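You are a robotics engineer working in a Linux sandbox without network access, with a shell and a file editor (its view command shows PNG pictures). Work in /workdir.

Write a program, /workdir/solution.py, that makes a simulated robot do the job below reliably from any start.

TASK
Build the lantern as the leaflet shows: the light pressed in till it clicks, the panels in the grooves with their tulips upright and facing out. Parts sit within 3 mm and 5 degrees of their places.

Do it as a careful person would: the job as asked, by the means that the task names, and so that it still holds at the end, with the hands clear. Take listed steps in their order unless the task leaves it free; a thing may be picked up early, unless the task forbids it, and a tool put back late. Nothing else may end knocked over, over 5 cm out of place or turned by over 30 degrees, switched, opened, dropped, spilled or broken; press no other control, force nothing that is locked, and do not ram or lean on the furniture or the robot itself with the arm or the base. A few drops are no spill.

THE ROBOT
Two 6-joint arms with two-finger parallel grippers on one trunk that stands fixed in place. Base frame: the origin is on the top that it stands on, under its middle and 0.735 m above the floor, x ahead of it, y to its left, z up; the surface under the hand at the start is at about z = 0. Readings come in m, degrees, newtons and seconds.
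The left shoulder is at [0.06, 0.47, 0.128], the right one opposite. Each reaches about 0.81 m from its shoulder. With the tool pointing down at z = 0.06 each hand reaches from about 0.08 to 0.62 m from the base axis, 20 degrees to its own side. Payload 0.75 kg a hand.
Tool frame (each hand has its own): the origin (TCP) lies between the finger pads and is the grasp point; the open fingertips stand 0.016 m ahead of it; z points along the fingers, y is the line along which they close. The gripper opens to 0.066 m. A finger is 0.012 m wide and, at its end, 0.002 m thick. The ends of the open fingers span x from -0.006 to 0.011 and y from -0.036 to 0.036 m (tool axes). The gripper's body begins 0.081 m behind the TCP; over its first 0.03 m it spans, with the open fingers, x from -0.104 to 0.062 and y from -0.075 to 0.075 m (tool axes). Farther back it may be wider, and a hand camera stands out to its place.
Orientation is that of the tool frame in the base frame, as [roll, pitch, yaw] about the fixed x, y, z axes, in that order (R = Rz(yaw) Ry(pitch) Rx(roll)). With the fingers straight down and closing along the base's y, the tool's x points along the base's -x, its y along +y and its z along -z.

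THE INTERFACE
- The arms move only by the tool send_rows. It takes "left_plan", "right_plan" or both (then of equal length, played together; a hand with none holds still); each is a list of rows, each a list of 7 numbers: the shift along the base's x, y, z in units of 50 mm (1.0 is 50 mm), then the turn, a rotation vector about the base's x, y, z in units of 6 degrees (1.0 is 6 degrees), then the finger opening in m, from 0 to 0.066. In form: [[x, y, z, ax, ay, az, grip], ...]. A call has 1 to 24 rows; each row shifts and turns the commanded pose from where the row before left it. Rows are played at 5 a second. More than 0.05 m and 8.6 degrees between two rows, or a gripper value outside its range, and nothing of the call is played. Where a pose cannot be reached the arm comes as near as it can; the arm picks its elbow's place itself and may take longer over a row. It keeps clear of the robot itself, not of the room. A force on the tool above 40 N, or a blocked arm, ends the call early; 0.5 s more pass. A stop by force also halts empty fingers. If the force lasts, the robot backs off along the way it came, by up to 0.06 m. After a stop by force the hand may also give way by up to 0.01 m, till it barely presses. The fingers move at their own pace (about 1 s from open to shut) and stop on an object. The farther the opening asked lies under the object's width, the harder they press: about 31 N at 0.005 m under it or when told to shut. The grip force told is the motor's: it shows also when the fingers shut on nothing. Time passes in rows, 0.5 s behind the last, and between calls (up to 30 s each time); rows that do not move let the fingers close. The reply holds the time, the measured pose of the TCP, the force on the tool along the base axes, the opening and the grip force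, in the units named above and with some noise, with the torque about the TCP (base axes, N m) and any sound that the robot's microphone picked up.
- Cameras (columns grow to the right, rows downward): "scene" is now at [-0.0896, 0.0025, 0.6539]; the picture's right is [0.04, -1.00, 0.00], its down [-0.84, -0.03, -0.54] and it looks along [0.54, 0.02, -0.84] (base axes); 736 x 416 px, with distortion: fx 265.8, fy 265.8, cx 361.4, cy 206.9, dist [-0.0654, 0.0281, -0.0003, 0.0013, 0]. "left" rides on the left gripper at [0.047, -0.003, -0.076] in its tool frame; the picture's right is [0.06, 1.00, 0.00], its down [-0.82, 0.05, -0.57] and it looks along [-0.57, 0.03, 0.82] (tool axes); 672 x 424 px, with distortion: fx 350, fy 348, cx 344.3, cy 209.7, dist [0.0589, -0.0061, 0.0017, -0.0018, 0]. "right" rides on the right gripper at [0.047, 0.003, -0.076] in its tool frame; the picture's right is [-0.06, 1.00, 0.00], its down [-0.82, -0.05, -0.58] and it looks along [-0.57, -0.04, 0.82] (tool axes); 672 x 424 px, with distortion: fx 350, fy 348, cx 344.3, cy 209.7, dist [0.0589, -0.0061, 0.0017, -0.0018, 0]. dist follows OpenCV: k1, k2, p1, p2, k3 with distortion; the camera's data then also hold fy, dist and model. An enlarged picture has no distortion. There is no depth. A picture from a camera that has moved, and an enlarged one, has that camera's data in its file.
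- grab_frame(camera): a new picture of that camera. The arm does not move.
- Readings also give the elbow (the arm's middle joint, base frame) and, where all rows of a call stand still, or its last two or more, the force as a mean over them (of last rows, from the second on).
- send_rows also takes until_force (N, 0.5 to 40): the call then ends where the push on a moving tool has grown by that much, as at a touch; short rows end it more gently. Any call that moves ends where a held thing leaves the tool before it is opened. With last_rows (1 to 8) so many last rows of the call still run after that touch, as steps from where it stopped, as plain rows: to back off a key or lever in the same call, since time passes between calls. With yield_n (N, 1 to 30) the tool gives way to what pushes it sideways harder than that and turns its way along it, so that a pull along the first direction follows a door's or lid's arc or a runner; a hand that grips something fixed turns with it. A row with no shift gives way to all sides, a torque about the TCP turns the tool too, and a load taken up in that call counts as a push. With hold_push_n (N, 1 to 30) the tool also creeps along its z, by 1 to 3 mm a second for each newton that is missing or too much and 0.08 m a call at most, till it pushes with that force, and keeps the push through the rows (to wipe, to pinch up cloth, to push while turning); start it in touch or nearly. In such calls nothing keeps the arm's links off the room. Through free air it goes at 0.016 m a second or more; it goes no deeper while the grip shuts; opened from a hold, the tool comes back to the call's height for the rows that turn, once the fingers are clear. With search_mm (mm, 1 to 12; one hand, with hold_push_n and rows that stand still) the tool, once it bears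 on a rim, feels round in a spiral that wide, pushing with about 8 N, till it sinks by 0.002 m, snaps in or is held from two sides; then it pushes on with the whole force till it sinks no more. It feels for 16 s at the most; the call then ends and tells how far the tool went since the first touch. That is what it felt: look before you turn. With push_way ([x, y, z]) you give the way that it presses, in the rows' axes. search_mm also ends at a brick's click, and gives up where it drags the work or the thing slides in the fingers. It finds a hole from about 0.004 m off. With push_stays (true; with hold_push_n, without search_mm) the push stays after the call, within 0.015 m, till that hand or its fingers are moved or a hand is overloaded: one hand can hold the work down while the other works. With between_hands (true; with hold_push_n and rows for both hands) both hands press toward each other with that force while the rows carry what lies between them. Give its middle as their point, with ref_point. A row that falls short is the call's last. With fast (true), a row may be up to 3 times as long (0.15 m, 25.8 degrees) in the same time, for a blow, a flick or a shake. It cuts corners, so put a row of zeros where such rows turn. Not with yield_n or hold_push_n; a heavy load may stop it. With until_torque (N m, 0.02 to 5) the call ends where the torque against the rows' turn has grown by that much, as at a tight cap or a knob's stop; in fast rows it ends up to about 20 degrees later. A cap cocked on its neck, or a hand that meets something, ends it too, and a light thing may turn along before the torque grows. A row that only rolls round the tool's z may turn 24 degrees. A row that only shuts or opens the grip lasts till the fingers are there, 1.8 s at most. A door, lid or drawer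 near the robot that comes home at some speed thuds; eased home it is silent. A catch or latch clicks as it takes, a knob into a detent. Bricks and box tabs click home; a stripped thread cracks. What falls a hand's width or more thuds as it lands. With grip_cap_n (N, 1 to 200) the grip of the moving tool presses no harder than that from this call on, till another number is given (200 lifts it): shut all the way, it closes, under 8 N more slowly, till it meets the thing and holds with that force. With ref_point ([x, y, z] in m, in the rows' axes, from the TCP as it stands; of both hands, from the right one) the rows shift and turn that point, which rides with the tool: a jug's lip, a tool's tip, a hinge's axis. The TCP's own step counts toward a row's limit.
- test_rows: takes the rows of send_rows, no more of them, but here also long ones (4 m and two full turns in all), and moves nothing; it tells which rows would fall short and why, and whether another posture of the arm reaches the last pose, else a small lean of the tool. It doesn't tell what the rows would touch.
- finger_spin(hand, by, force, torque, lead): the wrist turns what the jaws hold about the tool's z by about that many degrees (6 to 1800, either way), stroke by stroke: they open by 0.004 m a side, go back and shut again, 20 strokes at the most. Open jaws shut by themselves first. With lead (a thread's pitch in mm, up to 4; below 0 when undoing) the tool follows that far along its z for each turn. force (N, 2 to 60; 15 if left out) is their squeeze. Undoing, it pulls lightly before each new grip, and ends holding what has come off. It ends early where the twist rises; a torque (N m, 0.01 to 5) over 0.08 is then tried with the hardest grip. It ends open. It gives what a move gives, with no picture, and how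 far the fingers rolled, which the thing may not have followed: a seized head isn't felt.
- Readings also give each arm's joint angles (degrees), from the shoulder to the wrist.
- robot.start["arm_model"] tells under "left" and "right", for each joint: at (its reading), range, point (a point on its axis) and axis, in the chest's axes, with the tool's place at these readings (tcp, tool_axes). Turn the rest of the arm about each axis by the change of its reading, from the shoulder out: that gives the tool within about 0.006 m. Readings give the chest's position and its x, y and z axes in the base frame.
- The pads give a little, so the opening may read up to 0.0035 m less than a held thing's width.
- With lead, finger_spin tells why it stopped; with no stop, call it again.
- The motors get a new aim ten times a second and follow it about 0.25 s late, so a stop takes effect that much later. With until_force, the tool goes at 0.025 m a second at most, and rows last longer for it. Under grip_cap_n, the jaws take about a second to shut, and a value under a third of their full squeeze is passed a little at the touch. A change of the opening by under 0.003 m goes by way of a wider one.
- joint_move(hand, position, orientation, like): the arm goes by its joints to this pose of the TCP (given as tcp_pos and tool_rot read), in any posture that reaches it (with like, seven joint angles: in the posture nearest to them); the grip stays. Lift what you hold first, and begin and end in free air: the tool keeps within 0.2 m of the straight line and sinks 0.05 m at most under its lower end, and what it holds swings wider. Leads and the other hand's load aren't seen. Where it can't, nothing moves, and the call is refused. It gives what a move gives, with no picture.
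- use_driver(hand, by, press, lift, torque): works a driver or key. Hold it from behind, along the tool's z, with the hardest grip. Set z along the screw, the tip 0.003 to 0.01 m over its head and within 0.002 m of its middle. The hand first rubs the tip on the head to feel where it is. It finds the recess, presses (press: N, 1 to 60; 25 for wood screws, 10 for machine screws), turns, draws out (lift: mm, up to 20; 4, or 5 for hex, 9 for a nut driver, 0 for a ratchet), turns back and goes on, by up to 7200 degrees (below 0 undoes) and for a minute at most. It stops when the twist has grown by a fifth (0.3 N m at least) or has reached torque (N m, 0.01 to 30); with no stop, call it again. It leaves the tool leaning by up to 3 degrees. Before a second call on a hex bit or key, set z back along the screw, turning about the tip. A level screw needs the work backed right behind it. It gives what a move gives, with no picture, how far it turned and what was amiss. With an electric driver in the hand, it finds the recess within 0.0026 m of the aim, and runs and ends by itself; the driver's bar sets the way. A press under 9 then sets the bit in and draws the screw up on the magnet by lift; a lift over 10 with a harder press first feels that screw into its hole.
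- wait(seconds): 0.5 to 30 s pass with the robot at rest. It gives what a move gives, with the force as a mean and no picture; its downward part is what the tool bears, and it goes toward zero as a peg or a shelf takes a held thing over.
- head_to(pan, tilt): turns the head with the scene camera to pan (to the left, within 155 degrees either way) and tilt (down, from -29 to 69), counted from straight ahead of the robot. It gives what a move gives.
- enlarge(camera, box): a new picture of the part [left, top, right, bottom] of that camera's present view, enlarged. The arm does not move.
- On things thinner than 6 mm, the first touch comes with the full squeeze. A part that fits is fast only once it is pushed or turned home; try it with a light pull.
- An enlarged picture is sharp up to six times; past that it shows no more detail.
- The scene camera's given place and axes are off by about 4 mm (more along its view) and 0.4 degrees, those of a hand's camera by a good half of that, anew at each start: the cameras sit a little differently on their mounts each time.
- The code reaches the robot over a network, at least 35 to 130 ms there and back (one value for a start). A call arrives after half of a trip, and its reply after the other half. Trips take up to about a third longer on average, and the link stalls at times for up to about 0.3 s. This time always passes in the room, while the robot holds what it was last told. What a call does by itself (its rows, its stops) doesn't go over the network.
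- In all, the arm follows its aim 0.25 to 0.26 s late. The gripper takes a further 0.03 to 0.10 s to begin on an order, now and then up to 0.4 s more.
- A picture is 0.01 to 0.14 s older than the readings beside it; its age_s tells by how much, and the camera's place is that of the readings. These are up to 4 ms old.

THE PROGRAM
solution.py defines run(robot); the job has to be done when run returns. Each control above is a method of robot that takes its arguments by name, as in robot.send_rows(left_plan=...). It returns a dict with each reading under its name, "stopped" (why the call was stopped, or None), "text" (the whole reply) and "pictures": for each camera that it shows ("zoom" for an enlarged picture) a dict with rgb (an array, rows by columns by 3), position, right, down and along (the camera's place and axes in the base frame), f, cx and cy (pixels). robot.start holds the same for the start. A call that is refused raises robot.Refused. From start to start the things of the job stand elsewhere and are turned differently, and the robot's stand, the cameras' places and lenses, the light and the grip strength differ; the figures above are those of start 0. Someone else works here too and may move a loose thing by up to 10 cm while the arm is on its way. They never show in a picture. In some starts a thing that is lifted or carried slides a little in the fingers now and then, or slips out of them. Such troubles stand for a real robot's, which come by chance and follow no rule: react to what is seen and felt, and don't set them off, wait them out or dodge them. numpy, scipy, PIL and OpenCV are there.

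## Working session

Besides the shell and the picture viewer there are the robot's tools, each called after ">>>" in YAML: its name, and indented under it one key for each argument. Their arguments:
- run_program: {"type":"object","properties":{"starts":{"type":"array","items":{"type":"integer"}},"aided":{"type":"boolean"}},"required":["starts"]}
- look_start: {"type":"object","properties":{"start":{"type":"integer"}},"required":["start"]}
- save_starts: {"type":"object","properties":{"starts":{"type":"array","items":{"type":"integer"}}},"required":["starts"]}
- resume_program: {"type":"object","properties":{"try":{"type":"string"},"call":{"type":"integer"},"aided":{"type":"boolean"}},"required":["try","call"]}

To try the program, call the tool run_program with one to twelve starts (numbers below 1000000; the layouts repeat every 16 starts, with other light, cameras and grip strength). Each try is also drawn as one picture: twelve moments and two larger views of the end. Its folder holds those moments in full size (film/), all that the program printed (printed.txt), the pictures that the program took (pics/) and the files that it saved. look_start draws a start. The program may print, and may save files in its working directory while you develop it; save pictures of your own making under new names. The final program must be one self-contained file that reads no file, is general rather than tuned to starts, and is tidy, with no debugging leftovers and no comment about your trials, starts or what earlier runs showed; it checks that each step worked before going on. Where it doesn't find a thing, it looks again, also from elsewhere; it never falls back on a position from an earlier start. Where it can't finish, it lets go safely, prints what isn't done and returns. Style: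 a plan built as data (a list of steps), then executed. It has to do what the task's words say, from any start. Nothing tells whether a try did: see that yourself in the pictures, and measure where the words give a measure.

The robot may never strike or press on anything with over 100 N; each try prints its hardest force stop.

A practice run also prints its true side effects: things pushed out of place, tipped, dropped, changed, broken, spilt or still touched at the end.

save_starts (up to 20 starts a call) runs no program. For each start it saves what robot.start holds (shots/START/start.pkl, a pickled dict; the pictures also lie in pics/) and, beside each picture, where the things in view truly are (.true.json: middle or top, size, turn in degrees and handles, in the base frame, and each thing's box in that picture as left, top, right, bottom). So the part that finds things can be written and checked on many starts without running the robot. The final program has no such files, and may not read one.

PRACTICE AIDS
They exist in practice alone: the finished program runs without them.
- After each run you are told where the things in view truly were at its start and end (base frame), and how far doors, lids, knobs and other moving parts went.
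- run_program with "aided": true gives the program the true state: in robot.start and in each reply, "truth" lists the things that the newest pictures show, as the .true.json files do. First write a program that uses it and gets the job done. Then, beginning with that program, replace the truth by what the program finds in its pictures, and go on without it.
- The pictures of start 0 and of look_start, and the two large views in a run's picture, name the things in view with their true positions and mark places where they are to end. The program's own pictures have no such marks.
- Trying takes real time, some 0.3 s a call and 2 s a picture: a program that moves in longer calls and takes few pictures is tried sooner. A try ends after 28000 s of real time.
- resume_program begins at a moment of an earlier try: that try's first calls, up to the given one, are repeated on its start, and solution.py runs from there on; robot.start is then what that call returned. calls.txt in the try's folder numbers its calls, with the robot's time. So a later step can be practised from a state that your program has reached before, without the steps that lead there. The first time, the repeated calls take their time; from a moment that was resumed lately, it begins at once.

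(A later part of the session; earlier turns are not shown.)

```bash
cd /workdir && cat src/d_chain.py src/e_arm.py src/f_rig.py
```

```text
# ---------------------------------------------------------------- the arms
class Chain:
    """The kinematics of one arm, in its six moving joints (degrees); with all at zero it points straight up."""

    def __init__(self, model, chest):
        self.moving = [k for k, (low, high) in enumerate(model["range"]) if high > low]
        self.range = np.array(model["range"])[self.moving]
        self.points = np.array(model["point"])[self.moving] + chest
        self.axes = unit(np.array(model["axis"])[self.moving])
        self.tool = pose(np.array(model["tcp"]) + chest, np.array(model["tool_axes"]).T)
        tool, points, axes = self.links(-np.array(model["at"])[self.moving])[:3]
        points[2:, :2] = points[2:, 0].mean(), points[0, 1]
        self.points, self.axes, self.tool = points, np.round(axes), pose([*points[2, :2], tool[2, 3]])
        self.shoulder = points[1]
        self.upper, self.fore, self.hand = points[2] - points[1], points[4, 2] - points[2, 2], tool[2, 3] - points[4, 2]

    def links(self, joints):
        """The tool's pose, a point and the direction of each joint's axis, and each link's rotation."""
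        moved, points, axes, rotations = np.eye(4), [], [], []
        for point, axis, angle in zip(self.points, self.axes, joints):
            points.append(moved[:3, :3] @ point + moved[:3, 3])
            axes.append(moved[:3, :3] @ axis)
            rotation = turn(axis * angle)
            moved = moved @ pose(point - rotation @ point, rotation)
            rotations.append(moved[:3, :3])
        return moved @ self.tool, np.array(points), np.array(axes), rotations

    def forward(self, joints):
        return self.links(joints)[0]

    def jacobian(self, joints):
        """The tool's pose, and its step (mm, degrees) for a degree of each joint."""
        tool, points, axes, _ = self.links(joints)
        return tool, np.vstack([np.cross(axes, tool[:3, 3] - points).T * np.radians(1) / MM, axes.T])

    def postures(self, target, margin=3.0):
        """The elbow-up postures that put the tool at the target, each joint `margin` inside its range."""
        x, y, z = target[:3, 3] - self.hand * target[:3, 2] - self.shoulder
        upper, reach = norm(self.upper), np.hypot(x, y)
        cosine = (reach ** 2 + z ** 2 - upper ** 2 - self.fore ** 2) / (2 * upper * self.fore)
        if abs(cosine) >= 1:
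            return []
        bend, lean, side = np.arccos(cosine), np.arctan2(self.upper[0], self.upper[2]), self.axes[0, 2]
        lift = np.arctan2(reach, z) - np.arctan2(self.fore * np.sin(bend), upper + self.fore * cosine) - lean
        swing, lift, elbow = np.degrees([np.arctan2(y, x), lift, bend + lean])
        wrist = (turn([0, 0, swing]) @ turn([0, lift + elbow, 0])).T @ target[:3, :3]
        roll, pitch, spin = np.degrees([np.arctan2(wrist[1, 2], wrist[0, 2]), np.arccos(np.clip(wrist[2, 2], -1, 1)),
                                        np.arctan2(wrist[2, 1], -wrist[2, 0])])
        found = [np.array([side * swing, lift, elbow, side * wrap(roll + flip), sign * pitch, side * wrap(spin + flip)])
                 for flip, sign in ((0, 1), (180, -1))]
        return [q for q in found if (q > self.range[:, 0] + margin).all() and (q < self.range[:, 1] - margin).all()]

    def spare(self, joints):
        """How many degrees the posture lies from a joint's limit or a stretched elbow."""
        return min((joints - self.range[:, 0]).min(), (self.range[:, 1] - joints).min(), (joints[2] - 20) / 2)

    def nearest(self, target, near, margin=0.5):
        """The posture for the target that is nearest to the given one, or None."""
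        return min(self.postures(target, margin), key=lambda q: np.abs(q - near).sum(), default=None)


def hand_pose(position, heading=0.0, tilt=0.0, roll=0.0):
    """A tool pose whose fingers point down, tilted towards the heading, and close across it (roll 0 or 180)."""
    return pose(position, turn([0, 0, heading]) @ turn([0, 180 - tilt, 0]) @ turn([0, 0, roll]))


class Trouble(Exception):
    """A step did not work."""


class Calibration:
    """Learns from camera fixes how far the tool truly lies from its reading, as a smooth function of the joints."""

    def __init__(self, chain):
        self.chain, self.joints, self.features, self.errors, self.noises = chain, [], [], [], []
        self.weights = self.inverse = None

    def _features(self, joints):
        """What one standard deviation of each joint offset, sag and mounting error does to the tool."""
        tool, slope = self.chain.jacobian(joints)
        lever = (tool[:3, 3] - self.chain.shoulder) / MM
        lean = np.vstack([np.cross(np.eye(3), lever).T * np.radians(1), np.eye(3)])
        hand, fore, upper = np.hypot(*tool[:2, 2]), *np.sin(np.radians([joints[1] + joints[2], joints[1] + 11]))
        sag = np.column_stack([slope[:, 1] * (upper + 0.6 * fore), slope[:, 2] * fore,
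                               slope[:, 3] * slope[2, 3] / 3.5, slope[:, 4] * slope[2, 4] / 3.5, slope[:, 2] * hand])
        own = np.kron(np.diag([1.0, 0.4]), tool[:3, :3])
        return np.hstack([slope * [1.5, 1.5, 2.0, 2.5, 2.5, 3.0], 0.5 * sag, 3.0 * np.eye(6)[:, :3], 0.4 * lean, own])

    def _covariance(self, joints, features):
        near = np.exp(-0.5 * (((np.array(self.joints) - joints) / [25, 25, 30, 40, 40, 90]) ** 2).sum(1))
        return np.hstack([features @ other.T + share * doubt_of(1.0, tilt=0.3)
                          for other, share in zip(self.features, near)])

    def add(self, joints, error, noise):
        """Takes in a fix, in place of earlier ones from the same posture."""
        keep = [np.abs(known - joints).max() > 2.5 for known in self.joints]
        for values in (self.joints, self.features, self.errors, self.noises):
            values[:] = itertools.compress(values, keep)
        self.joints.append(joints)
        self.features.append(self._features(joints))
        self.errors.append(error)
        self.noises.append(noise + doubt_of(0.4, tilt=0.15))
        total = np.vstack([self._covariance(*known) for known in zip(self.joints, self.features)])
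        for k, block in enumerate(self.noises):
            total[6 * k:6 * k + 6, 6 * k:6 * k + 6] += block
        self.inverse = np.linalg.inv(total)
        self.weights = self.inverse @ np.concatenate(self.errors)

    def error(self, joints):
        return self._covariance(joints, self._features(joints)) @ self.weights if self.joints else np.zeros(6)

    def doubt(self, joints):
        features = self._features(joints)
        doubt = features @ features.T + doubt_of(1.2, tilt=0.36)
        if self.joints:
            shared = self._covariance(joints, features)
            doubt -= shared @ self.inverse @ shared.T
        return doubt


class Lag:
    """Learns how far each joint's aim has to lead it (degrees), for the weight on it and for its friction."""

    def __init__(self, chain):
        self.chain = chain
        self.weights = np.array([[0, 0.2, 0, 0], [1.55, 0.14, 0.77, 0], [1.55, 0.14, 0.77, 0],
                                 [3, 0.12, 1.5, 0], [3, 0.08, 1.5, 0], [0, 0.3, 0, 0]], float)
        self.doubts = [np.diag([slope, 0.07, 0.4 * slope, 0.1]) ** 2 for slope in (0.4, 0.4, 0.4, 3, 3, 3)]

    def _features(self, joints, way):
        tool, points, axes, _ = self.chain.links(joints)
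        masses = ((2, 0.5, points[2]), (3, 0.75, (points[2] + points[4]) / 2), (6, 0.9, apply(tool, (0, 0, -0.11))))
        moment = sum(mass * np.cross(axes, centre - points)[:, 2] * (np.arange(6) < count) for count, mass, centre in masses)
        return np.column_stack([moment, way, way * np.abs(moment), np.ones(6)])

    def lead(self, joints, way):
        return (self._features(joints, way) * self.weights).sum(1)

    def learn(self, joints, way, lead, which):
        for k, features in enumerate(self._features(joints, way)):
            if which[k]:
                self.doubts[k][3, 3] += 0.025 ** 2
                gain = self.doubts[k] @ features / (features @ self.doubts[k] @ features + 0.14 ** 2)
                self.weights[k] += gain * np.clip(lead[k] - features @ self.weights[k], -0.5, 0.5)
                self.doubts[k] -= np.outer(gain, features @ self.doubts[k])


class Arm:
    """One arm: its readings, where its tool truly is, and how it is moved."""
    OPEN, PARKED = 0.066, np.array([5.0, -22.0, 85.0, 0.0, 105.0, 0.0])
    STRIDE = np.array([2.5, 3.0, 3.0, 5.0, 5.0, 7.0])  # of the joints in one row
    ELBOW = np.array(list(itertools.product((-15, 80), (-58, 58), (320,)))) * MM  # its corners on the upper arm

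    def __init__(self, rig, side):
        start = rig.robot.start
        self.rig, self.side = rig, side
        self.chain = Chain(start["arm_model"][side], np.array(start["chest position"]))
        self.calibration, self.lag = Calibration(self.chain), Lag(self.chain)
        self.read(start)
        self.aim, self.grip, self.awake = self.joints, self.OPEN, False
        self.told_mount = self.mount = inverse(self.chain.forward(self.joints)) @ View(start["pictures"][side]).told
        self.load = self.hold = None  # the part in the fingers, and its pose in the tool's axes
        self.standpoint = None  # the posture of the last fix, and the hand as it was seen there

    def read(self, reply):
        """Takes in a reply; the joint angles are sharpened with the finer readings of the tool and the elbow."""
        value = {name: np.array(reply[f"{self.side}_{name}"], float)
                 for name in ("joint angles", "tcp_pos", "tool_rot", "elbow", "force", "opening")}
        joints = value["joint angles"][self.chain.moving]
        tool, slope = self.chain.jacobian(joints)
        _, points, axes, _ = self.chain.links(joints)
        elbow = np.cross(axes, points[2] - points).T * np.radians(1) / MM * [1, 1, 0, 0, 0, 0]
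        told = pose(value["tcp_pos"], Rotation.from_euler("xyz", value["tool_rot"], degrees=True).as_matrix())
        weights = np.repeat([10, 20, 4, 20, 20], 3)
        misses = np.r_[gap(tool, told), (value["elbow"] - points[2]) / MM, np.zeros(6)]
        self.joints = joints + np.linalg.lstsq(np.vstack([slope, elbow, np.eye(6)]) * weights[:, None],
                                               misses * weights, rcond=None)[0]
        self.force, self.opening = value["force"], float(value["opening"])

    def tool_at(self, joints):
        return nudged(self.chain.forward(joints), self.calibration.error(joints))

    @property
    def tool(self):
        return self.tool_at(self.joints)

    def joints_for(self, target, near=None):
        """The joint readings at which the tool truly is at the target, or None."""
        joints = self.joints if near is None else near
        for _ in range(3):
            joints = self.chain.nearest(nudged(target, -self.calibration.error(joints)), joints)
            if joints is None:
                return None
        return joints

    def line(self, joints, target, step=0.015):
        """The postures along the straight way from a posture to the target, or None where the arm can't follow."""
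        start = self.tool_at(joints)
        way = gap(start, target)
        count = int(max(norm(way[:3]) * MM / step, norm(way[3:]) / 5)) + 1
        path = [joints]
        for k in range(count):
            path.append(self.joints_for(nudged(start, way * (k + 1) / count), path[-1]))
            if path[-1] is None or np.abs(path[-1] - path[-2]).max() > 25:
                return None
        return path[1:]

    def retreats(self, joints):
        """Postures above and behind this one, through which a way may lead."""
        tool = self.chain.forward(joints)
        inward = unit((self.chain.shoulder - tool[:3, 3]) * [1, 1, 0])
        shifts = [UP * rise + aside for rise in (0.05, 0.11, 0.18, 0.26)
                  for aside in (0, 0.08 * inward, -0.4 * rise * inward, -0.06 * tool[:3, 2])]
        found = [self.chain.nearest(shifted(tool, shift), joints, 2.0) for shift in shifts]
        found += [joints - [0, lift, bend, 0, 0, 0] for lift, bend in ((0, 15), (0, 35), (12, 0), (12, 20), (28, 0), (28, 20))]
        return [q for q in found if q is not None and np.abs(q - joints).max() < 70 and self.chain.spare(q) > 2]

    def bodies(self, joints=None):
        """The hand and the links, as things that hide or are in the way."""
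        joints = self.joints if joints is None else joints
        _, points, _, rotations = self.chain.links(joints)
        tool = self.tool_at(joints)
        bodies = [Body("hand", hand_shape(self.opening), tool)]
        for low, high, where in (((-30, -30, -140), (30, 30, -215), tool),
                                 ((-28, -38, -30), (28, 38, 320), pose(points[2], rotations[2])),
                                 ((-30, -50, 0), (60, 50, 330), pose(points[1], rotations[1])),
                                 ((-55, -65, -128), (55, 65, 30), pose(points[1], rotations[0]))):
            bodies.append(Body("link", Shape(), where))
            bodies[-1].shape.solid(low, high)
        return bodies

    def play(self, path, grip=None):
        """Leads the aim through the postures, one to a row."""
        self.grip = self.grip if grip is None else grip
        poses = [self.chain.forward(joints) for joints in [self.aim, *path]]
        rows = []
        for a, b in zip(poses, poses[1:]):
            step = gap(a, b)
            parts = int(max(norm(step[:3]) / 45, norm(step[3:]) / 8)) + 1
            rows += [row_of(step / parts, self.grip)] * parts
        for first in range(0, len(rows), 24):
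            reply = self.rig.call("send_rows", **{f"{self.side}_plan": rows[first:first + 24]})
            if reply["stopped"] or "out of reach" in reply["text"]:
                self.aim, self.awake = self.joints, False
                raise Trouble(f"the {self.side} arm was stopped: {reply['stopped'] or 'out of reach'}")
        self.aim = path[-1]

    def permits(self, joints):
        """Whether the robot, which keeps clear of itself, lets a tightly folded arm come down to this posture."""
        if joints[2] < 128:
            return True
        tool = self.chain.forward(joints + self.lag.lead(joints, np.zeros(6)))
        tool = shifted(tool, 2 * MM * unit((self.chain.shoulder - tool[:3, 3]) * [1, 1, 0]))
        above = self.chain.nearest(raised(tool, 0.15), joints)
        poses = [self.chain.forward(via) for via in np.linspace(self.aim, joints if above is None else above, 7)]
        rows = [row_of(gap(a, b), self.grip) for a, b in zip(poses, [*poses[1:], tool])]
        return "would fall short" not in self.rig.robot.test_rows(**{f"{self.side}_plan": rows})["text"]

    def wake(self, shift):
        """Shifts the tool by its joints, after which its aim is known exactly."""
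        told = shifted(self.chain.forward(self.joints), shift)
        self.aim, self.awake = self.chain.nearest(told, self.joints), True
        like = np.zeros(7)
        like[self.chain.moving] = self.aim
        self.rig.call("joint_move", hand=self.side, position=told[:3, 3].tolist(), like=like.tolist(),
                      orientation=Rotation.from_matrix(told[:3, :3]).as_euler("xyz", degrees=True).tolist())

    def follow(self, path, grip=None, touching=False):
        """Leads the joints through the postures; in free air it then takes the strain off them."""
        way, aims, first = np.zeros(6), [], self.joints
        for last, joints in zip([first, *path], path):
            way = np.clip(0.9 * way + (joints - last) / 0.08, -1, 1)
            aims.append(joints + self.lag.lead(joints, way))
        rest = [] if touching else [aims[-1], path[-1] + self.lag.lead(path[-1], way * [0.2, 0.2, 0.2, 1, 1, 1])]
        self.play(aims + rest, grip)
        if self.awake and not touching:
            moved = way * (self.joints - [first, *path][max(0, len(path) - 5)])
            self.lag.learn(self.joints, way, aims[-1] - self.joints, (moved > 0.5) | (np.arange(6) > 2))

    def path_to(self, target, step=0.015):
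        path = self.line(self.joints, target, step)
        if path is None:
            raise Trouble(f"the {self.side} arm can't reach {np.round(target[:3, 3], 3)}")
        return path

    def glide(self, path, grip=None):
        """Follows the postures through free air, slowing down at the end."""
        before = [self.joints, *path][-2]
        self.follow([*path[:-1], before + 0.65 * (path[-1] - before), path[-1]], grip)

    def move(self, target, step=0.015, grip=None):
        self.glide(self.path_to(target, step), grip)

    def solve(self, joints, target, point, free, leeway):
        """The change of the free joints that best takes a point (tool axes) to the target, and what is left over,
        joint scatter included; leeway says how much each of the six misses (mm, degrees) matters."""
        tool, offset = self.tool_at(joints), pose(point)
        slope = self.chain.jacobian(joints)[1]
        slope[:3] += np.cross(slope[3:].T, tool[:3, :3] @ point).T * np.radians(1) / MM
        slope, miss = slope[:, free] / np.array(leeway)[:, None], gap(tool @ offset, target @ offset) / leeway
        change = np.zeros(6)
        change[free] = np.linalg.lstsq(np.vstack([slope, 0.15 * np.eye(len(free))]), np.r_[miss, np.zeros(len(free))], rcond=None)[0]
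        return change, norm(miss - slope @ change[free]) ** 2 + norm(0.15 * slope) ** 2

    def trim(self, target, point=(0, 0, 0), leeway=(0.8, 0.8, 1.5, 0.8, 0.8, 0.8), tries=5):
        """Corrects the pose till it is within leeway, leaving the big joints, which stick, alone where it can;
        returns how far the point is still off."""
        for _ in range(tries):
            if np.abs(gap(self.tool @ pose(point), target @ pose(point)) / leeway).max() < 1:
                break
            choices = [self.solve(self.joints, target, point, [*big, 3, 4, 5], leeway)
                       for count in range(4) for big in itertools.combinations(range(3), count)]
            change = min(choices, key=lambda choice: choice[1] - 0.5 * np.count_nonzero(np.abs(choice[0][:3]) > 0.25))[0]
            self.follow([self.joints + change])
        return norm(apply(self.tool, point) - apply(target, point))

    def swing(self, joints, height):
        """The change of the shoulder alone that raises the tool by about this height."""
        return np.eye(6)[1] * height / MM / self.chain.jacobian(joints)[1][2, 1]

    def stab(self, target, point, depth, leeway):
        """Aims with the wrist, then lowers the point through the target with the shoulder alone."""
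        landing = self.joints
        for _ in range(2):
            landing = landing + self.solve(landing, target, point, [1, 3, 4, 5], leeway)[0]
        start, end = np.where(np.arange(6) == 1, self.joints, landing), landing - self.swing(landing, depth)
        self.follow(list(np.linspace(start, end, int(abs(end[1] - start[1]) / 0.3) + 2)), touching=True)

        self.play([self.aim] * 2, opening)


def row_of(step, grip):
    """The row of send_rows for a step (mm, degrees)."""
    return [*(step / [50, 50, 50, 6, 6, 6]).tolist(), float(grip)]


# ---------------------------------------------------------------- the robot in its room
def distance(points, body):
    """How far each point lies outside the body."""
    local = apply(inverse(body.where), points)[:, None]
    beyond = np.maximum(body.shape.solids[:, 0] - local, local - body.shape.solids[:, 1])
    return (np.linalg.norm(np.maximum(beyond, 0), axis=2) + np.minimum(beyond.max(2), 0)).min(1)


def within(points, others, margin):
    """Which of the points lie within the margin of the box round the others."""
    return ((points > others.min(0) - margin) & (points < others.max(0) + margin)).all(1)


class Rig:
    """Both arms, the cameras, and the things as far as they are known."""

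    def __init__(self, robot):
        self.robot, self.things, self.heard = robot, [], ""
        self.arms = [Arm(self, "left"), Arm(self, "right")]
        self.lenses = {name: View(picture) for name, picture in robot.start["pictures"].items()}
        self.head = Body("scene camera", where=self.lenses["scene"].told, doubt=doubt_of(5, 7, 0.45))
        mast, foot = Shape(), Shape()
        mast.solid((-90, -45, 0), (60, 45, 60))
        mast.solid((-150, -30, 0), (35, 30, 500))
        foot.solid((-100, -58, 0), (100, 58, 21))
        foot.solid((-60, -35, 0), (60, 35, 170))
        self.fixtures = [Body("mast", mast, pose())] + [Body("foot", foot, pose(arm.chain.shoulder * [1, 1, 0], yaw=yaw))
                                                        for arm in self.arms for yaw in (0, 60, 120)]

    def call(self, control, **arguments):
        try:
            reply = getattr(self.robot, control)(**arguments)
        except self.robot.Refused as refusal:
            raise Trouble(f"the robot refused {control}: {refusal}") from refusal
        self.heard += "".join(line for line in reply["text"].splitlines() if line.startswith("heard"))
        for arm in self.arms:
            arm.read(reply)
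            if arm.load:
                arm.load.where = arm.tool @ arm.hold
        return reply

    def other(self, arm):
        return self.arms[1 - self.arms.index(arm)]

    # pictures
    def turn_head(self, pan, tilt):
        error = inverse(self.lenses["scene"].told) @ self.head.where
        self.call("head_to", pan=pan, tilt=tilt)
        self.call("wait", seconds=0.5)
        self.lenses["scene"] = View(self.robot.grab_frame(camera="scene")["pictures"]["scene"])
        self.head.where = self.lenses["scene"].told @ error

    def window(self, camera, place, points):
        """The part of a camera's picture that shows the points, or None if that is most of it."""
        lens = self.lenses[camera]
        pixels = np.clip(lens.pixels_of(apply(inverse(place), points)), 0, lens.size)
        half = lens.size / 2 * max(1 / 6, (np.ptp(pixels, axis=0) / lens.size).max())
        middle = np.clip((pixels.min(0) + pixels.max(0)) / 2, half, lens.size - half)
        return np.r_[middle - half, middle + half].round().astype(int).tolist() if half[0] < 0.36 * lens.size[0] else None

    def _picture(self, camera, place, points):
        box = None if points is None else self.window(camera, place, points)
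        if box:
            return self.robot.enlarge(camera=camera, box=box)["pictures"]["zoom"]
        return self.robot.grab_frame(camera=camera)["pictures"][camera]

    def scene_view(self, points):
        return View(self._picture("scene", self.head.where, points), self.head,
                    blockers=[body for arm in self.arms for body in arm.bodies()])

    def hand_view(self, arm, points=None, carrier=None):
        """A view from the arm's camera; the carrier is its hand, shared by views from one standpoint."""
        if carrier is None:
            carrier = Body(arm.side, hand_shape(arm.opening), arm.tool, arm.calibration.doubt(arm.joints))
        picture = self._picture(arm.side, carrier.where @ arm.mount, points)
        return View(picture, carrier, arm.mount, [carrier, *self.other(arm).bodies()])

    # moving without touching
    def clearance(self, arm, path, opening=None, load=None, spare=(), enough=0.03, alone=False):
        """The least distance, along the postures, from the arm and its load (a shape and its hold) to all else."""
        carried = [Body("hand", hand_shape(arm.opening if opening is None else opening), pose())]
        carried += [Body("load", *load)] if load else []
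        skin = np.vstack([apply(body.where, body.shape.skin) for body in carried])
        obstacles = [body for body in self.things + self.fixtures if body not in spare and body is not arm.load]
        obstacles += [] if alone else self.other(arm).bodies()
        spans = [apply(body.where, body.shape.corners()) for body in obstacles]
        thin = np.vstack([np.zeros((0, 3))] + [apply(body.where, body.shape.skin) for body in obstacles if body.name in HANDLING])
        error, least = arm.calibration.error(path[len(path) // 2]), enough
        for joints in path:
            told, points, _, rotations = arm.chain.links(joints)
            tool = nudged(told, error if len(path) < 8 else arm.calibration.error(joints))
            hand = np.vstack([apply(tool, skin), apply(pose(points[1], rotations[1]), Arm.ELBOW)])
            links = np.vstack([np.linspace(points[2], points[4], 14), np.linspace(points[4], apply(tool, (0, 0, -0.15)), 3)])
            cloud, radii = np.vstack([hand, links]), np.r_[np.zeros(len(hand)), np.full(len(links), 0.04)]
            least = min(least, (cloud[:, 2] - radii).min() + 0.008)
            low, high = cloud.min(0) - 0.04 - enough, cloud.max(0) + 0.04 + enough
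            for body, span in zip(obstacles, spans):
                if (span.max(0) > low).all() and (span.min(0) < high).all():
                    near = within(cloud, span, enough + radii[:, None])
                    least = (distance(cloud[near], body) - radii[near]).min(initial=least)
            local = apply(inverse(tool), thin)
            for body in carried:
                least = distance(local[within(local, skin, enough)], body).min(initial=least)
        return least

    def route(self, arm, goal):
        """Postures that lead the arm to the goal posture clear of everything, or None."""
        load = (arm.load.shape, arm.hold) if arm.load else None
        need = min(0.015, 0.8 * self.clearance(arm, [arm.joints], load=load), 0.8 * self.clearance(arm, [goal], load=load))
        need = min(need, need / 0.8) - 0.001

        def leg(a, b):
            count = int((np.abs(b - a) / Arm.STRIDE).max()) + 1
            path = [a + (b - a) * (k + 1) / count for k in range(count)]
            return path if self.clearance(arm, path, load=load, enough=0.016) >= need else None

        stops, legs = [arm.joints, goal], {}
        for more in ([], [Arm.PARKED, *arm.retreats(arm.joints), *arm.retreats(goal)]):
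            stops += more
            lengths = np.linalg.norm((np.array(stops) - np.array(stops)[:, None]) / Arm.STRIDE, axis=2) + 5
            while True:
                for (a, b), path in legs.items():
                    lengths[a, b] = lengths[a, b] if path else np.inf
                before, chain = dijkstra(lengths, indices=0, return_predecessors=True)[1], [1]
                while before[chain[0]] >= 0:
                    chain.insert(0, before[chain[0]])
                if chain[0] != 0 or len(legs) > 400:
                    break
                pairs = list(zip(chain, chain[1:]))
                for a, b in pairs[-1:] + pairs[:-1]:
                    legs[a, b] = legs.get((a, b)) or leg(stops[a], stops[b])
                    if not legs[a, b]:
                        break
                else:
                    return [joints for pair in pairs for joints in legs[pair]]
        return None

    def travel(self, arm, goal, grip=None):
        if np.abs(goal - arm.joints).max() > 1.0 or grip not in (None, arm.grip):
            path = self.route(arm, goal)
            if path is None:
                raise Trouble(f"the {arm.side} arm has no free way")
            arm.glide(path, grip)

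    def park(self, arm):
        self.travel(arm, Arm.PARKED, None if arm.load else Arm.OPEN)
        if not arm.awake:
            arm.wake(0.02 * UP)


def around(point, radius, height=None):
    """The corners of a box about a point."""
    height = radius if height is None else height
    return point + np.array(list(itertools.product((-radius, radius), (-radius, radius), (-height, height))))


def extent(body, margin=0.0):
    corners = body.shape.corners()
    return apply(body.where, corners + margin * np.sign(corners - corners.mean(0)))
```

```bash
cd /workdir && cat src/g_eyes.py
```

```text
# ---------------------------------------------------------------- knowing where things are
class Kind:
    """How one kind of thing lies about: the height of its origin (mm), its yaws, and its telling patch of colour."""

    def __init__(self, shape, level, yaws, doubt, least, patch=None):
        self.shape, self.level, self.yaws, self.doubt = shape, level * MM, yaws, doubt
        self.least, self.patch = least, patch

    def suits(self, view, body):
        """Whether the body has its telling colour, as far as the view shows it."""
        if self.patch is None:
            return True
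        rise, radius, colour, least = self.patch
        points = apply(body.where, [(x, y, rise) for x, y in square(0.55 * radius) + square(0.3 * radius)])
        shown = view.shows(points)
        return not shown.all() or np.median(colour(tone(view.colours(view.project(points))))) > least


SEEN = 0.55  # the score from which a fitted shape counts as seen
BASES = ("plinth", "post board", "panel board")
LOOKALIKES = {"post": (0, 90, 180, 270), "panel": (0, 180)}  # the turns that only a part's faces tell apart
KINDS = {
    "leaflet": Kind(leaflet_shape(), 0, range(-12, 13, 3), doubt_of(8, 3, 0.3, 2), 0.35),
    "plinth": Kind(plinth_shape(), PLINTH_TOP, range(-45, 45, 5), doubt_of(5, 5, 0.3, 3), 0.7),
    "post board": Kind(post_board_shape(True), 0, range(-21, 22, 3), doubt_of(6, 5, 0.3, 2), 0.55),
    "panel board": Kind(panel_board_shape(True), 0, range(-21, 22, 3), doubt_of(6, 5, 0.3, 2), 0.55),
    "frame": Kind(frame_shape(), RAIL_TOP, range(-45, 45, 5), doubt_of(5, 5, 2, 3), 0.7),
    "light": Kind(light_shape(), 5, [0], doubt_of(4, 4, 8, 0), 0.6, (19 * MM, 25 * MM, paleness, 2.0)),
    "lid": Kind(lid_shape(), 14, range(-45, 45, 10), doubt_of(4, 4, 5, 5), 0.65, (24 * MM, 10.5 * MM, brassiness, 0.6)),
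}


class Watcher(Rig):
    """Finds the things in the pictures, and keeps their poses and the arms' calibration up to date."""

    def __init__(self, robot):
        super().__init__(robot)
        self.views = self.match = None  # of the last observation
        self.surveyed, self.missing = False, []
        self.fitted = {}  # for each part in the lantern, its place in the plinth's axes

    def thing(self, name):
        return next((body for body in self.things if body.name == name), None)

    def landmarks(self):
        loads = [arm.load for arm in self.arms]
        return [body for body in self.things if body not in loads and body.name != "leaflet"
                and np.trace(body.doubt[:3, :3]) < 9]

    def seat_hand_cameras(self):
        """Finds how each hand camera sits on its gripper, from the fingertips in its picture."""
        for arm in self.arms:
            camera = Body("camera", where=arm.told_mount, doubt=doubt_of(2.2, tilt=0.25))
            views = [View(picture, camera) for picture in (self.robot.start["pictures"][arm.side],
                                                           self._picture(arm.side, None, None))]
            fingers = Body("fingers", fingertip_shape(Arm.OPEN), np.eye(4))
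            search(camera, views, [fingers])
            if Fit(views, [fingers], priors={camera: arm.told_mount}).score(camera) > 0.6:
                arm.mount = camera.where

    def seek(self, name, views, allowed=None, shape=None, least=None):
        """The bodies that the views may show of this kind, best first, each with its score."""
        kind, scenery, found = KINDS[name], self.things, []
        shape, least = shape or kind.shape, least or kind.least
        for view in views:
            if kind.patch:
                rise, radius, colour, _ = kind.patch
                guesses = [(strength, [pose(spot - UP * rise, yaw=yaw) for yaw in kind.yaws])
                           for spot, strength in spots(view, kind.level + rise, radius, colour, scenery, 3)]
            else:
                guesses = [(0.0, [where]) for where in candidates(view, shape, kind.level, kind.yaws, scenery, allowed, 4)]
            for strength, poses in guesses:
                bodies = [Body(name, shape, where, kind.doubt) for where in poses]
                body = max(bodies, key=lambda one: search(one, views, [one], scenery, 2500 // len(poses) + 300))
                fit = Fit([still(one) for one in views], [body], scenery)
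                score = fit.score(body) * min(1.0, fit.count(body) / 30)
                if score > least and all(norm(body.where[:2, 3] - other.where[:2, 3]) > 0.03
                                              for other in scenery if "board" not in other.name):
                    found.append((score + strength, body))
        return sorted(found, key=lambda item: -item[0])

    def find_walls(self, view):
        """Takes the table's right and far edges for walls."""
        for yaw, along in ((-90, np.linspace(0.15, 0.6, 24)), (0, np.r_[-0.56:-0.44:12j, 0.3:0.5:12j])):
            out = np.arange(0.54, 0.9, 2 * MM)
            grid = apply(pose(yaw=yaw), np.stack(np.meshgrid(out, along, [0.0]), -1)[:, :, 0])
            wood = tone(view.colours(view.project(grid)))[..., 1:].sum(2)
            wall = Shape()
            wall.solid((out[4 + np.median(wood[:, :-8] - wood[:, 8:], axis=0).argmax()] / MM, -2000, -100), (2000, 2000, 2000))
            self.fixtures.append(Body("wall", wall, pose(yaw=yaw)))

    def overview(self):
        return [self.scene_view(around(np.array([0.35, y, 0.03]), 0.26, 0.03)) for y in (0.17, -0.35)]

    def fix(self, arm, without=None):
        """A view from the arm's camera, placed by the landmarks in it (but for those that are left out)."""
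        view = self.hand_view(arm)
        hand, marks = view.carrier, [mark for mark in self.landmarks() if mark not in (without or ())]
        best = (-1.0, None, None)
        for count in (0, 4000, 16000)[int(np.trace(hand.doubt[3:, 3:]) > 0.5):]:
            hand.where = arm.tool
            if count:
                search(hand, [view], marks, self.things, count)
            fit = Fit([view], [Body(mark.name, mark.shape, mark.where) for mark in marks], self.things, {hand: arm.tool})
            best = max(best, (fit.score(hand), hand.where, fit), key=lambda item: item[0])
            if best[0] > 0.68 or fit.count(hand) < 30:
                break
        hand.where = best[1] if best[0] > SEEN and best[2].count(hand) >= 30 else arm.tool
        if without is None:
            self.learn(arm, hand, best[2])
        return view

    @staticmethod
    def learn(arm, hand, fit):
        """Adds to the arm's calibration what the pictures of a fit, apart from the prior, tell about its hand."""
        if fit.score(hand) > SEEN and fit.count(hand) > 50:
            known = np.linalg.inv(fit.doubt(hand))
            noise = np.linalg.inv(known - np.linalg.inv(hand.doubt) + 1e-3 * np.eye(6))
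            seen = nudged(arm.tool, noise @ known @ gap(arm.tool, hand.where))
            arm.calibration.add(arm.joints, gap(arm.chain.forward(arm.joints), seen), 3 * noise)
            hand.doubt, arm.standpoint = 4 * fit.doubt(hand) + doubt_of(0.4, tilt=0.15), (arm.joints, hand)

    def standpoints(self, arm, point, ranges=(0.24, 0.28, 0.33), headings=(0, -20, 20, -40, 40), tilts=(15, 0, 30, -15, 45)):
        """Clear postures from which the arm's camera sees the point; headings count from the arm's own bearing."""
        away = point - arm.chain.shoulder
        bearing = np.degrees(np.arctan2(away[1], away[0]))
        load = (arm.load.shape, arm.hold) if arm.load else None
        for heading, tilt, far in itertools.product(headings, tilts, ranges):
            tool = hand_pose((0, 0, 0), bearing + heading, tilt)
            tool[:3, 3] = point - apply(tool, arm.mount[:3, 3] + far * unit([-0.39, 0, 0.92]))
            joints = arm.joints_for(tool, np.array([0, 0, 90, 0, 60, 0]))
            if joints is not None and arm.chain.spare(joints) > 4 and self.clearance(arm, [joints], load=load) > 0.028:
                yield joints

    def level_scene_camera(self, views):
        """Sets the scene camera right by the things that lie flat on the table, and from then on trusts it."""
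        flat = [self.thing(name) for name in BASES]
        priors = {body: pose([*body.where[:2, 3], KINDS[body.name].level], yaw=yaw_of(body.where)) for body in flat}
        for body in flat:
            body.doubt = doubt_of(10, 0.15, 0.05, 3)
        Fit(views, flat, self.things, priors, sigmas=(4.0, 3.0, 1.8, 1.2, 0.9, 0.9))
        self.head.doubt = doubt_of(0)
        for body in flat:
            body.doubt = doubt_of(0.4, 0.15, 0.05, 0.15)

    def play_of(self, body, size):
        """The doubt that comes of the body having moved by about this size (mm, degrees), in the ways that it can."""
        if body.name in BASES:
            return doubt_of(size, 0, 0, 0.5 * size)
        for arm in self.arms:
            if arm.load is body:
                across, closing, along = arm.tool[:3, :3].T
                lever = (body.where[:3, 3] - arm.tool[:3, 3]) / MM
                slides = size * np.array([[*across, 0, 0, 0], [*along, 0, 0, 0], [*np.cross(closing, lever) * np.radians(1), *closing]])
                return slides.T @ slides + doubt_of(min(size, 2.0), tilt=min(0.6 * size, 1.5))
        return doubt_of(size, tilt=0.7 * size, yaw=0 if body.name == "light" else None)

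    def settle(self, body, views):
        """Puts the body where the views show it, looking ever farther from where it should be till it matches;
        a held part may also have slid down. Returns the guess that led there."""
        prior, doubt, best = body.where, body.doubt, (-1.0, None, None, None)
        rounds = [[(0, 0)]] if body in self.fitted else [[(0, 0)], [(0, 2.5)], [(0, 6)]]
        if any(arm.load is body for arm in self.arms):
            rounds[1] += [(drop, 2.0) for drop in (5, 9, 13, 17, 22, 28)]
        for guesses in rounds:
            for drop, wider in guesses:
                body.where = guess = raised(prior, -drop * MM)
                body.doubt = doubt + self.play_of(body, wider)
                if np.trace(body.doubt) > 2:
                    search(body, views, [body], self.things)
                fit = Fit(views, [body], self.things, {body: guess})
                best = max(best, (fit.score(body) - 0.02 * wider, guess, body.where, body.doubt), key=lambda item: item[0])
            if best[0] > 0.74 or fit.count(body) < 25:
                break
        _, guess, body.where, body.doubt = best
        return guess

    def observe(self, targets, arms=(), focus=None, views=()):
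        """Fits the targets to new pictures from the scene camera and the given arms; returns each one's score."""
        focus = np.vstack([extent(body, 0.015) for body in targets]) if focus is None else focus
        views = [*views, self.scene_view(focus)]
        before, priors, hands = {body: (body.where, body.doubt) for body in targets}, {}, {}
        for arm in arms:
            if arm.standpoint and np.abs(arm.standpoint[0] - arm.joints).max() < 0.06:
                views.append(self.hand_view(arm, focus, arm.standpoint[1]))
                continue
            views.append(self.fix(arm, targets))
            hands[arm] = views[-1].carrier
            priors[hands[arm]] = arm.tool
            if self.window(arm.side, views[-1].place, focus):
                views.append(self.hand_view(arm, focus, hands[arm]))
        for body in targets:
            priors[body] = self.settle(body, [still(view) for view in views])
        marks = [mark if mark.name == "plinth" else Body(mark.name, mark.shape, mark.where, mark.doubt)
                 for mark in self.landmarks() if mark not in targets]
        self.views, self.match = views, Fit(views, [*targets, *marks], self.things, priors)
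        scores = [self.match.score(body) * min(1.0, self.match.count(body) / 40) for body in targets]
        for body, score in zip(targets, scores):
            if score > SEEN:
                body.doubt = 4 * self.match.doubt(body) + doubt_of(0.3, tilt=0.15)
                if body.name in LOOKALIKES:
                    orient(body, views, self.things)
            else:
                body.where, body.doubt = before[body]
        for arm, hand in hands.items():
            self.learn(arm, hand, self.match)
        for arm in self.arms:
            if arm.load in targets:
                arm.hold = inverse(arm.tool) @ arm.load.where
        return scores

    def look_from(self, arm, point, **choices):
        """Takes the arm to where its camera sees the point; tells whether there is such a place."""
        for joints in itertools.islice(self.standpoints(arm, point, **choices), 3):
            if self.route(arm, joints):
                self.travel(arm, joints)
                return True
        return False

    def survey(self):
        """Finds what stands on the table, and learns how the arms' readings err."""
        if self.surveyed:
            return
        self.things = []
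        for arm in self.arms:
            arm.wake([-0.015, 0.05 * np.sign(arm.chain.shoulder[1]), max(0.01, 0.27 - arm.tool[2, 3])])
            self.park(arm)
        self.turn_head(0, 55)
        self.seat_hand_cameras()
        self.find_walls(self.lenses["scene"])
        left, right = self.overview()
        for name, views in (("leaflet", [self.lenses["scene"]]), ("plinth", [left, right]),
                            ("post board", [left]), ("panel board", [right])):
            found = self.seek(name, views) or self.seek(name, [self.scene_view(None), *self.overview()])
            if not found:
                raise Trouble(f"the {name} is nowhere to be seen")
            self.things.append(found[0][1])
        plinth, post_board, panel_board = self.things[1:]
        close = [self.scene_view(extent(body, 0.01)) for body in self.things[1:]]
        self.level_scene_camera(close)
        loose = [self.adopt("frame", close[1:2]), self.adopt("lid", [left, right]), self.adopt("light", [left, right])]
        for arm, board in zip(self.arms, (post_board, panel_board)):
            outward, views = np.sign(arm.chain.shoulder[1]), []
            for share, ranges, headings in ((0.5, (0.33, 0.3, 0.27), (30 * outward, 0)), (1.0, (0.26, 0.22, 0.3), (0, 20, -20)),
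                                            (0.0, (0.33, 0.3, 0.36), (0, -20 * outward, 20 * outward))):
                point = (1 - share) * board.where[:3, 3] + share * plinth.where[:3, 3]
                if self.look_from(arm, point + (share == 0) * np.array([-0.04, 0, 0.05]), ranges=ranges, headings=headings):
                    views.append(self.fix(arm))
            self.park(arm)
            self.single_out(board, views)
        self.surveyed = True
        for name, body, board in zip(("frame", "lid", "light"), loose, (post_board, panel_board, panel_board)):
            if body is None:
                self.missing.append(Body(name, where=board.where))
            elif name != "frame" and not self.confirm(body):
                self.missing.append(body)
        self.find_missing()

    def track(self, base):
        """Follows a base that may have been shifted a little, with all that stands on it; False if it is gone."""
        before, doubt, riders = base.where, base.doubt, self.riders(base)
        found = self.observe([base])[0] > SEEN or self.match.count(base) < 40
        base.doubt = doubt
        if norm(gap(before, base.where)) < 1.2:
            base.where = before
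        for rider in riders:
            rider.where = base.where @ inverse(before) @ rider.where
        return found

    def riders(self, base):
        """The things that stand on the base."""
        low, high = base.shape.corners()[[0, -1], :2]
        spots = {body: apply(inverse(base.where), body.where[:3, 3])[:2] for body in self.things
                 if body.name in HANDLING and all(body is not arm.load for arm in self.arms)}
        return [body for body, spot in spots.items() if (spot > low).all() and (spot < high).all()]

    def relocate(self, base):
        """Finds a base that has been moved far, and takes along what stood on it."""
        before, riders, things = base.where, self.riders(base), self.things
        self.things = [body for body in things if body is not base and body not in riders]
        found = self.seek(base.name, [self.scene_view(around(before[:3, 3], 0.25, 0.05))],
                          lambda spot, slack: norm(spot[:2] - before[:2, 3]) < 0.16 + slack, base.shape, 0.4)
        self.things = things
        if not found:
            raise Trouble(f"the {base.name} is nowhere to be seen")
        where = found[0][1].where
        base.where = pose([*where[:2, 3], before[2, 3]], yaw=yaw_of(before) + wrap(yaw_of(where) - yaw_of(before), 90))
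        for rider in riders:
            rider.where = base.where @ inverse(before) @ rider.where
        if not self.track(base):
            raise Trouble(f"the {base.name} is not clearly seen")

    def lose(self, body):
        self.things.remove(body)
        self.missing.append(body)

    def find_missing(self):
        while self.missing:
            self.find(self.missing[0].name, self.missing[0].where[:3, 3] * [1, 1, 0])
            self.missing.pop(0)

    def review(self, parts):
        """Checks that the bases and these parts are still where they were, and finds again those that are not."""
        for base in map(self.thing, BASES):
            if not self.track(base):
                self.relocate(base)
        for part in parts:
            before, doubt = part.where, part.doubt
            if self.observe([part])[0] > SEEN + 0.1 and norm(gap(before, part.where)) < 2:
                part.where, part.doubt = before, doubt
            elif not self.confirm(part):
                self.missing.append(part)
        self.find_missing()

    def look_at(self, point):
        """Takes the nearer hand that can see the point from above to where it does; returns its arm, or None."""
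        for arm in sorted(self.arms, key=lambda one: norm(one.chain.shoulder - point)):
            self.park(self.other(arm))
            if not arm.load and self.look_from(arm, point, ranges=(0.22, 0.26, 0.31), tilts=(20, 5, 35, -15, 50)):
                return arm
        return None

    def confirm(self, body):
        """Looks at a loose thing from close by, and forgets it if it is not there; tells whether it is."""
        arm = self.look_at(apply(body.where, body.shape.corners().mean(0)))
        body.doubt = body.doubt + self.play_of(body, 1.5)
        if self.observe([body], [arm] if arm else [])[0] < SEEN:
            self.things.remove(body)
        return body in self.things

    def adopt(self, name, views, arms=()):
        """Seeks one more loose thing of a kind in the views and checks it in enlarged ones; returns it, or None."""
        for _, body in self.seek(name, views)[:3]:
            self.things.append(body)
            if self.observe([body], arms)[0] > KINDS[name].least and all(KINDS[name].suits(view, body) for view in views):
                return body
            self.things.remove(body)
        return None

    def find(self, name, near):
        """Looks for a loose thing with the scene camera, then with the hands, first where that camera can't see."""
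        for arm in self.arms:
            self.park(arm)
        views = self.overview()
        body = self.adopt(name, views)
        if body and self.confirm(body):
            return body
        grid = np.array(list(itertools.product(np.arange(0.08, 0.75, 0.025), np.arange(-0.7, 0.7, 0.025), [0.03])))
        hope = np.all([distance(grid, other) > 0 for other in self.things + self.fixtures], axis=0)
        hope = hope * np.exp(-np.linalg.norm(grid - near, axis=1) / 0.2)
        close = np.exp(-0.5 * (np.linalg.norm(grid - grid[:, None], axis=2) / 0.05) ** 2)
        for _ in range(14):
            hope *= np.where(np.any([view.shows(grid, self.things, 25) for view in views], axis=0), 0.15, 1)
            best = (close @ hope * (hope > 0)).argmax()
            hope *= 1 - 0.7 * close[best]
            arm = self.look_at(grid[best])
            if arm:
                views = [self.fix(arm)]
                body = self.adopt(name, views, [arm])
                if body and self.confirm(body):
                    return body
        raise Trouble(f"the {name} is nowhere to be seen")

    def single_out(self, board, views):
        """Makes each post or panel in a board's rack a thing of its own."""
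        if board.name == "post board":
            board.shape = post_board_shape()
            parts = [Body("post", post_shape(), board.where @ pose(np.array([x, y, RACK_TOP]) * MM),
                          doubt_of(1, 0.3, 0.3, 1.5)) for x, y in RACK_POSTS]
        else:
            board.shape = panel_board_shape()
            parts = [Body("panel", panel_shape(), board.where @ pose(np.array([x, y, BOARD_TOP]) * MM, turn([0, 3, 0])),
                          np.diag([0.7, 1.0, 0.3, 0.2, 1.0, 0.4]) ** 2) for x, y in RACK_PANELS]
        self.things += parts
        for _ in range(2):
            self.observe(parts, views=views)


def face_tones(body, points, normal, views, scenery):
    """For each view that faces these points of a body (mm; rows of points), the tones of the rows that it shows."""
    world = apply(body.where, points * MM)
    for view in views:
        sight = unit(view.place[:3, 3] - world.mean((0, 1)))
        facing = sight @ body.where[:3, :3] @ normal
        shown = view.shows(world.reshape(-1, 3) + 2 * MM * sight, scenery).reshape(world.shape[:2]).all(1)
        if facing > 0.07 and shown.sum() > 3:
            yield facing * shown.mean(), tone(view.colours(view.project(world[shown])))


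def by_grooves(post, views, scenery):
    """For each quarter turn of the post, how well its grooves then lie where the pictures show dark lines."""
    strip = np.array([[(10, y, z) for y in (-6, -1.2, 0, 1.2, 6)] for z in np.linspace(12, POST - 8, 16)])
    evidence = np.zeros(4)
    for k in range(4):
        quarter = turn([0, 0, 90 * k])
        for weight, tones in face_tones(post, strip @ quarter.T, quarter[:, 0], views, scenery):
            dip = np.median(tones[:, [0, 4], 0].min(1) - tones[:, 1:4, 0].min(1))
            evidence[k] += weight * np.clip(dip / 0.1 - 1, -1, 1)
    return evidence + np.roll(evidence, -1)


def by_tulip(panel, views, scenery):
    """For each half turn of the panel, how well its front then lies where the pictures show its red face."""
    patch = np.array([[(-1.5, y, z)] for y in (-40, -30, 30, 40) for z in np.linspace(70, PANEL_HEIGHT - 6, 6)])
    evidence = 0.0
    for side in (1, -1):
        for weight, tones in face_tones(panel, patch * [side, 1, 1], [-side, 0, 0], views, scenery):
            evidence += side * weight * np.clip(np.median(tones[..., 1]) / 0.13 - 1, -1, 1)
    return np.array([evidence, -evidence])


def orient(part, views, scenery):
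    """Adds up what the views tell of which way round a post or panel is, and turns its pose accordingly."""
    part.evidence = part.evidence + (by_grooves if part.name == "post" else by_tulip)(part, views, scenery)
    best = part.evidence.argmax()
    part.where, part.evidence = part.where @ pose(yaw=LOOKALIKES[part.name][best]), np.roll(part.evidence, -best)


def still(view):
    """The same view with its camera held in place."""
    held = copy.copy(view)
    held.carrier = Body(view.carrier.name, where=view.carrier.where)
    return held
```

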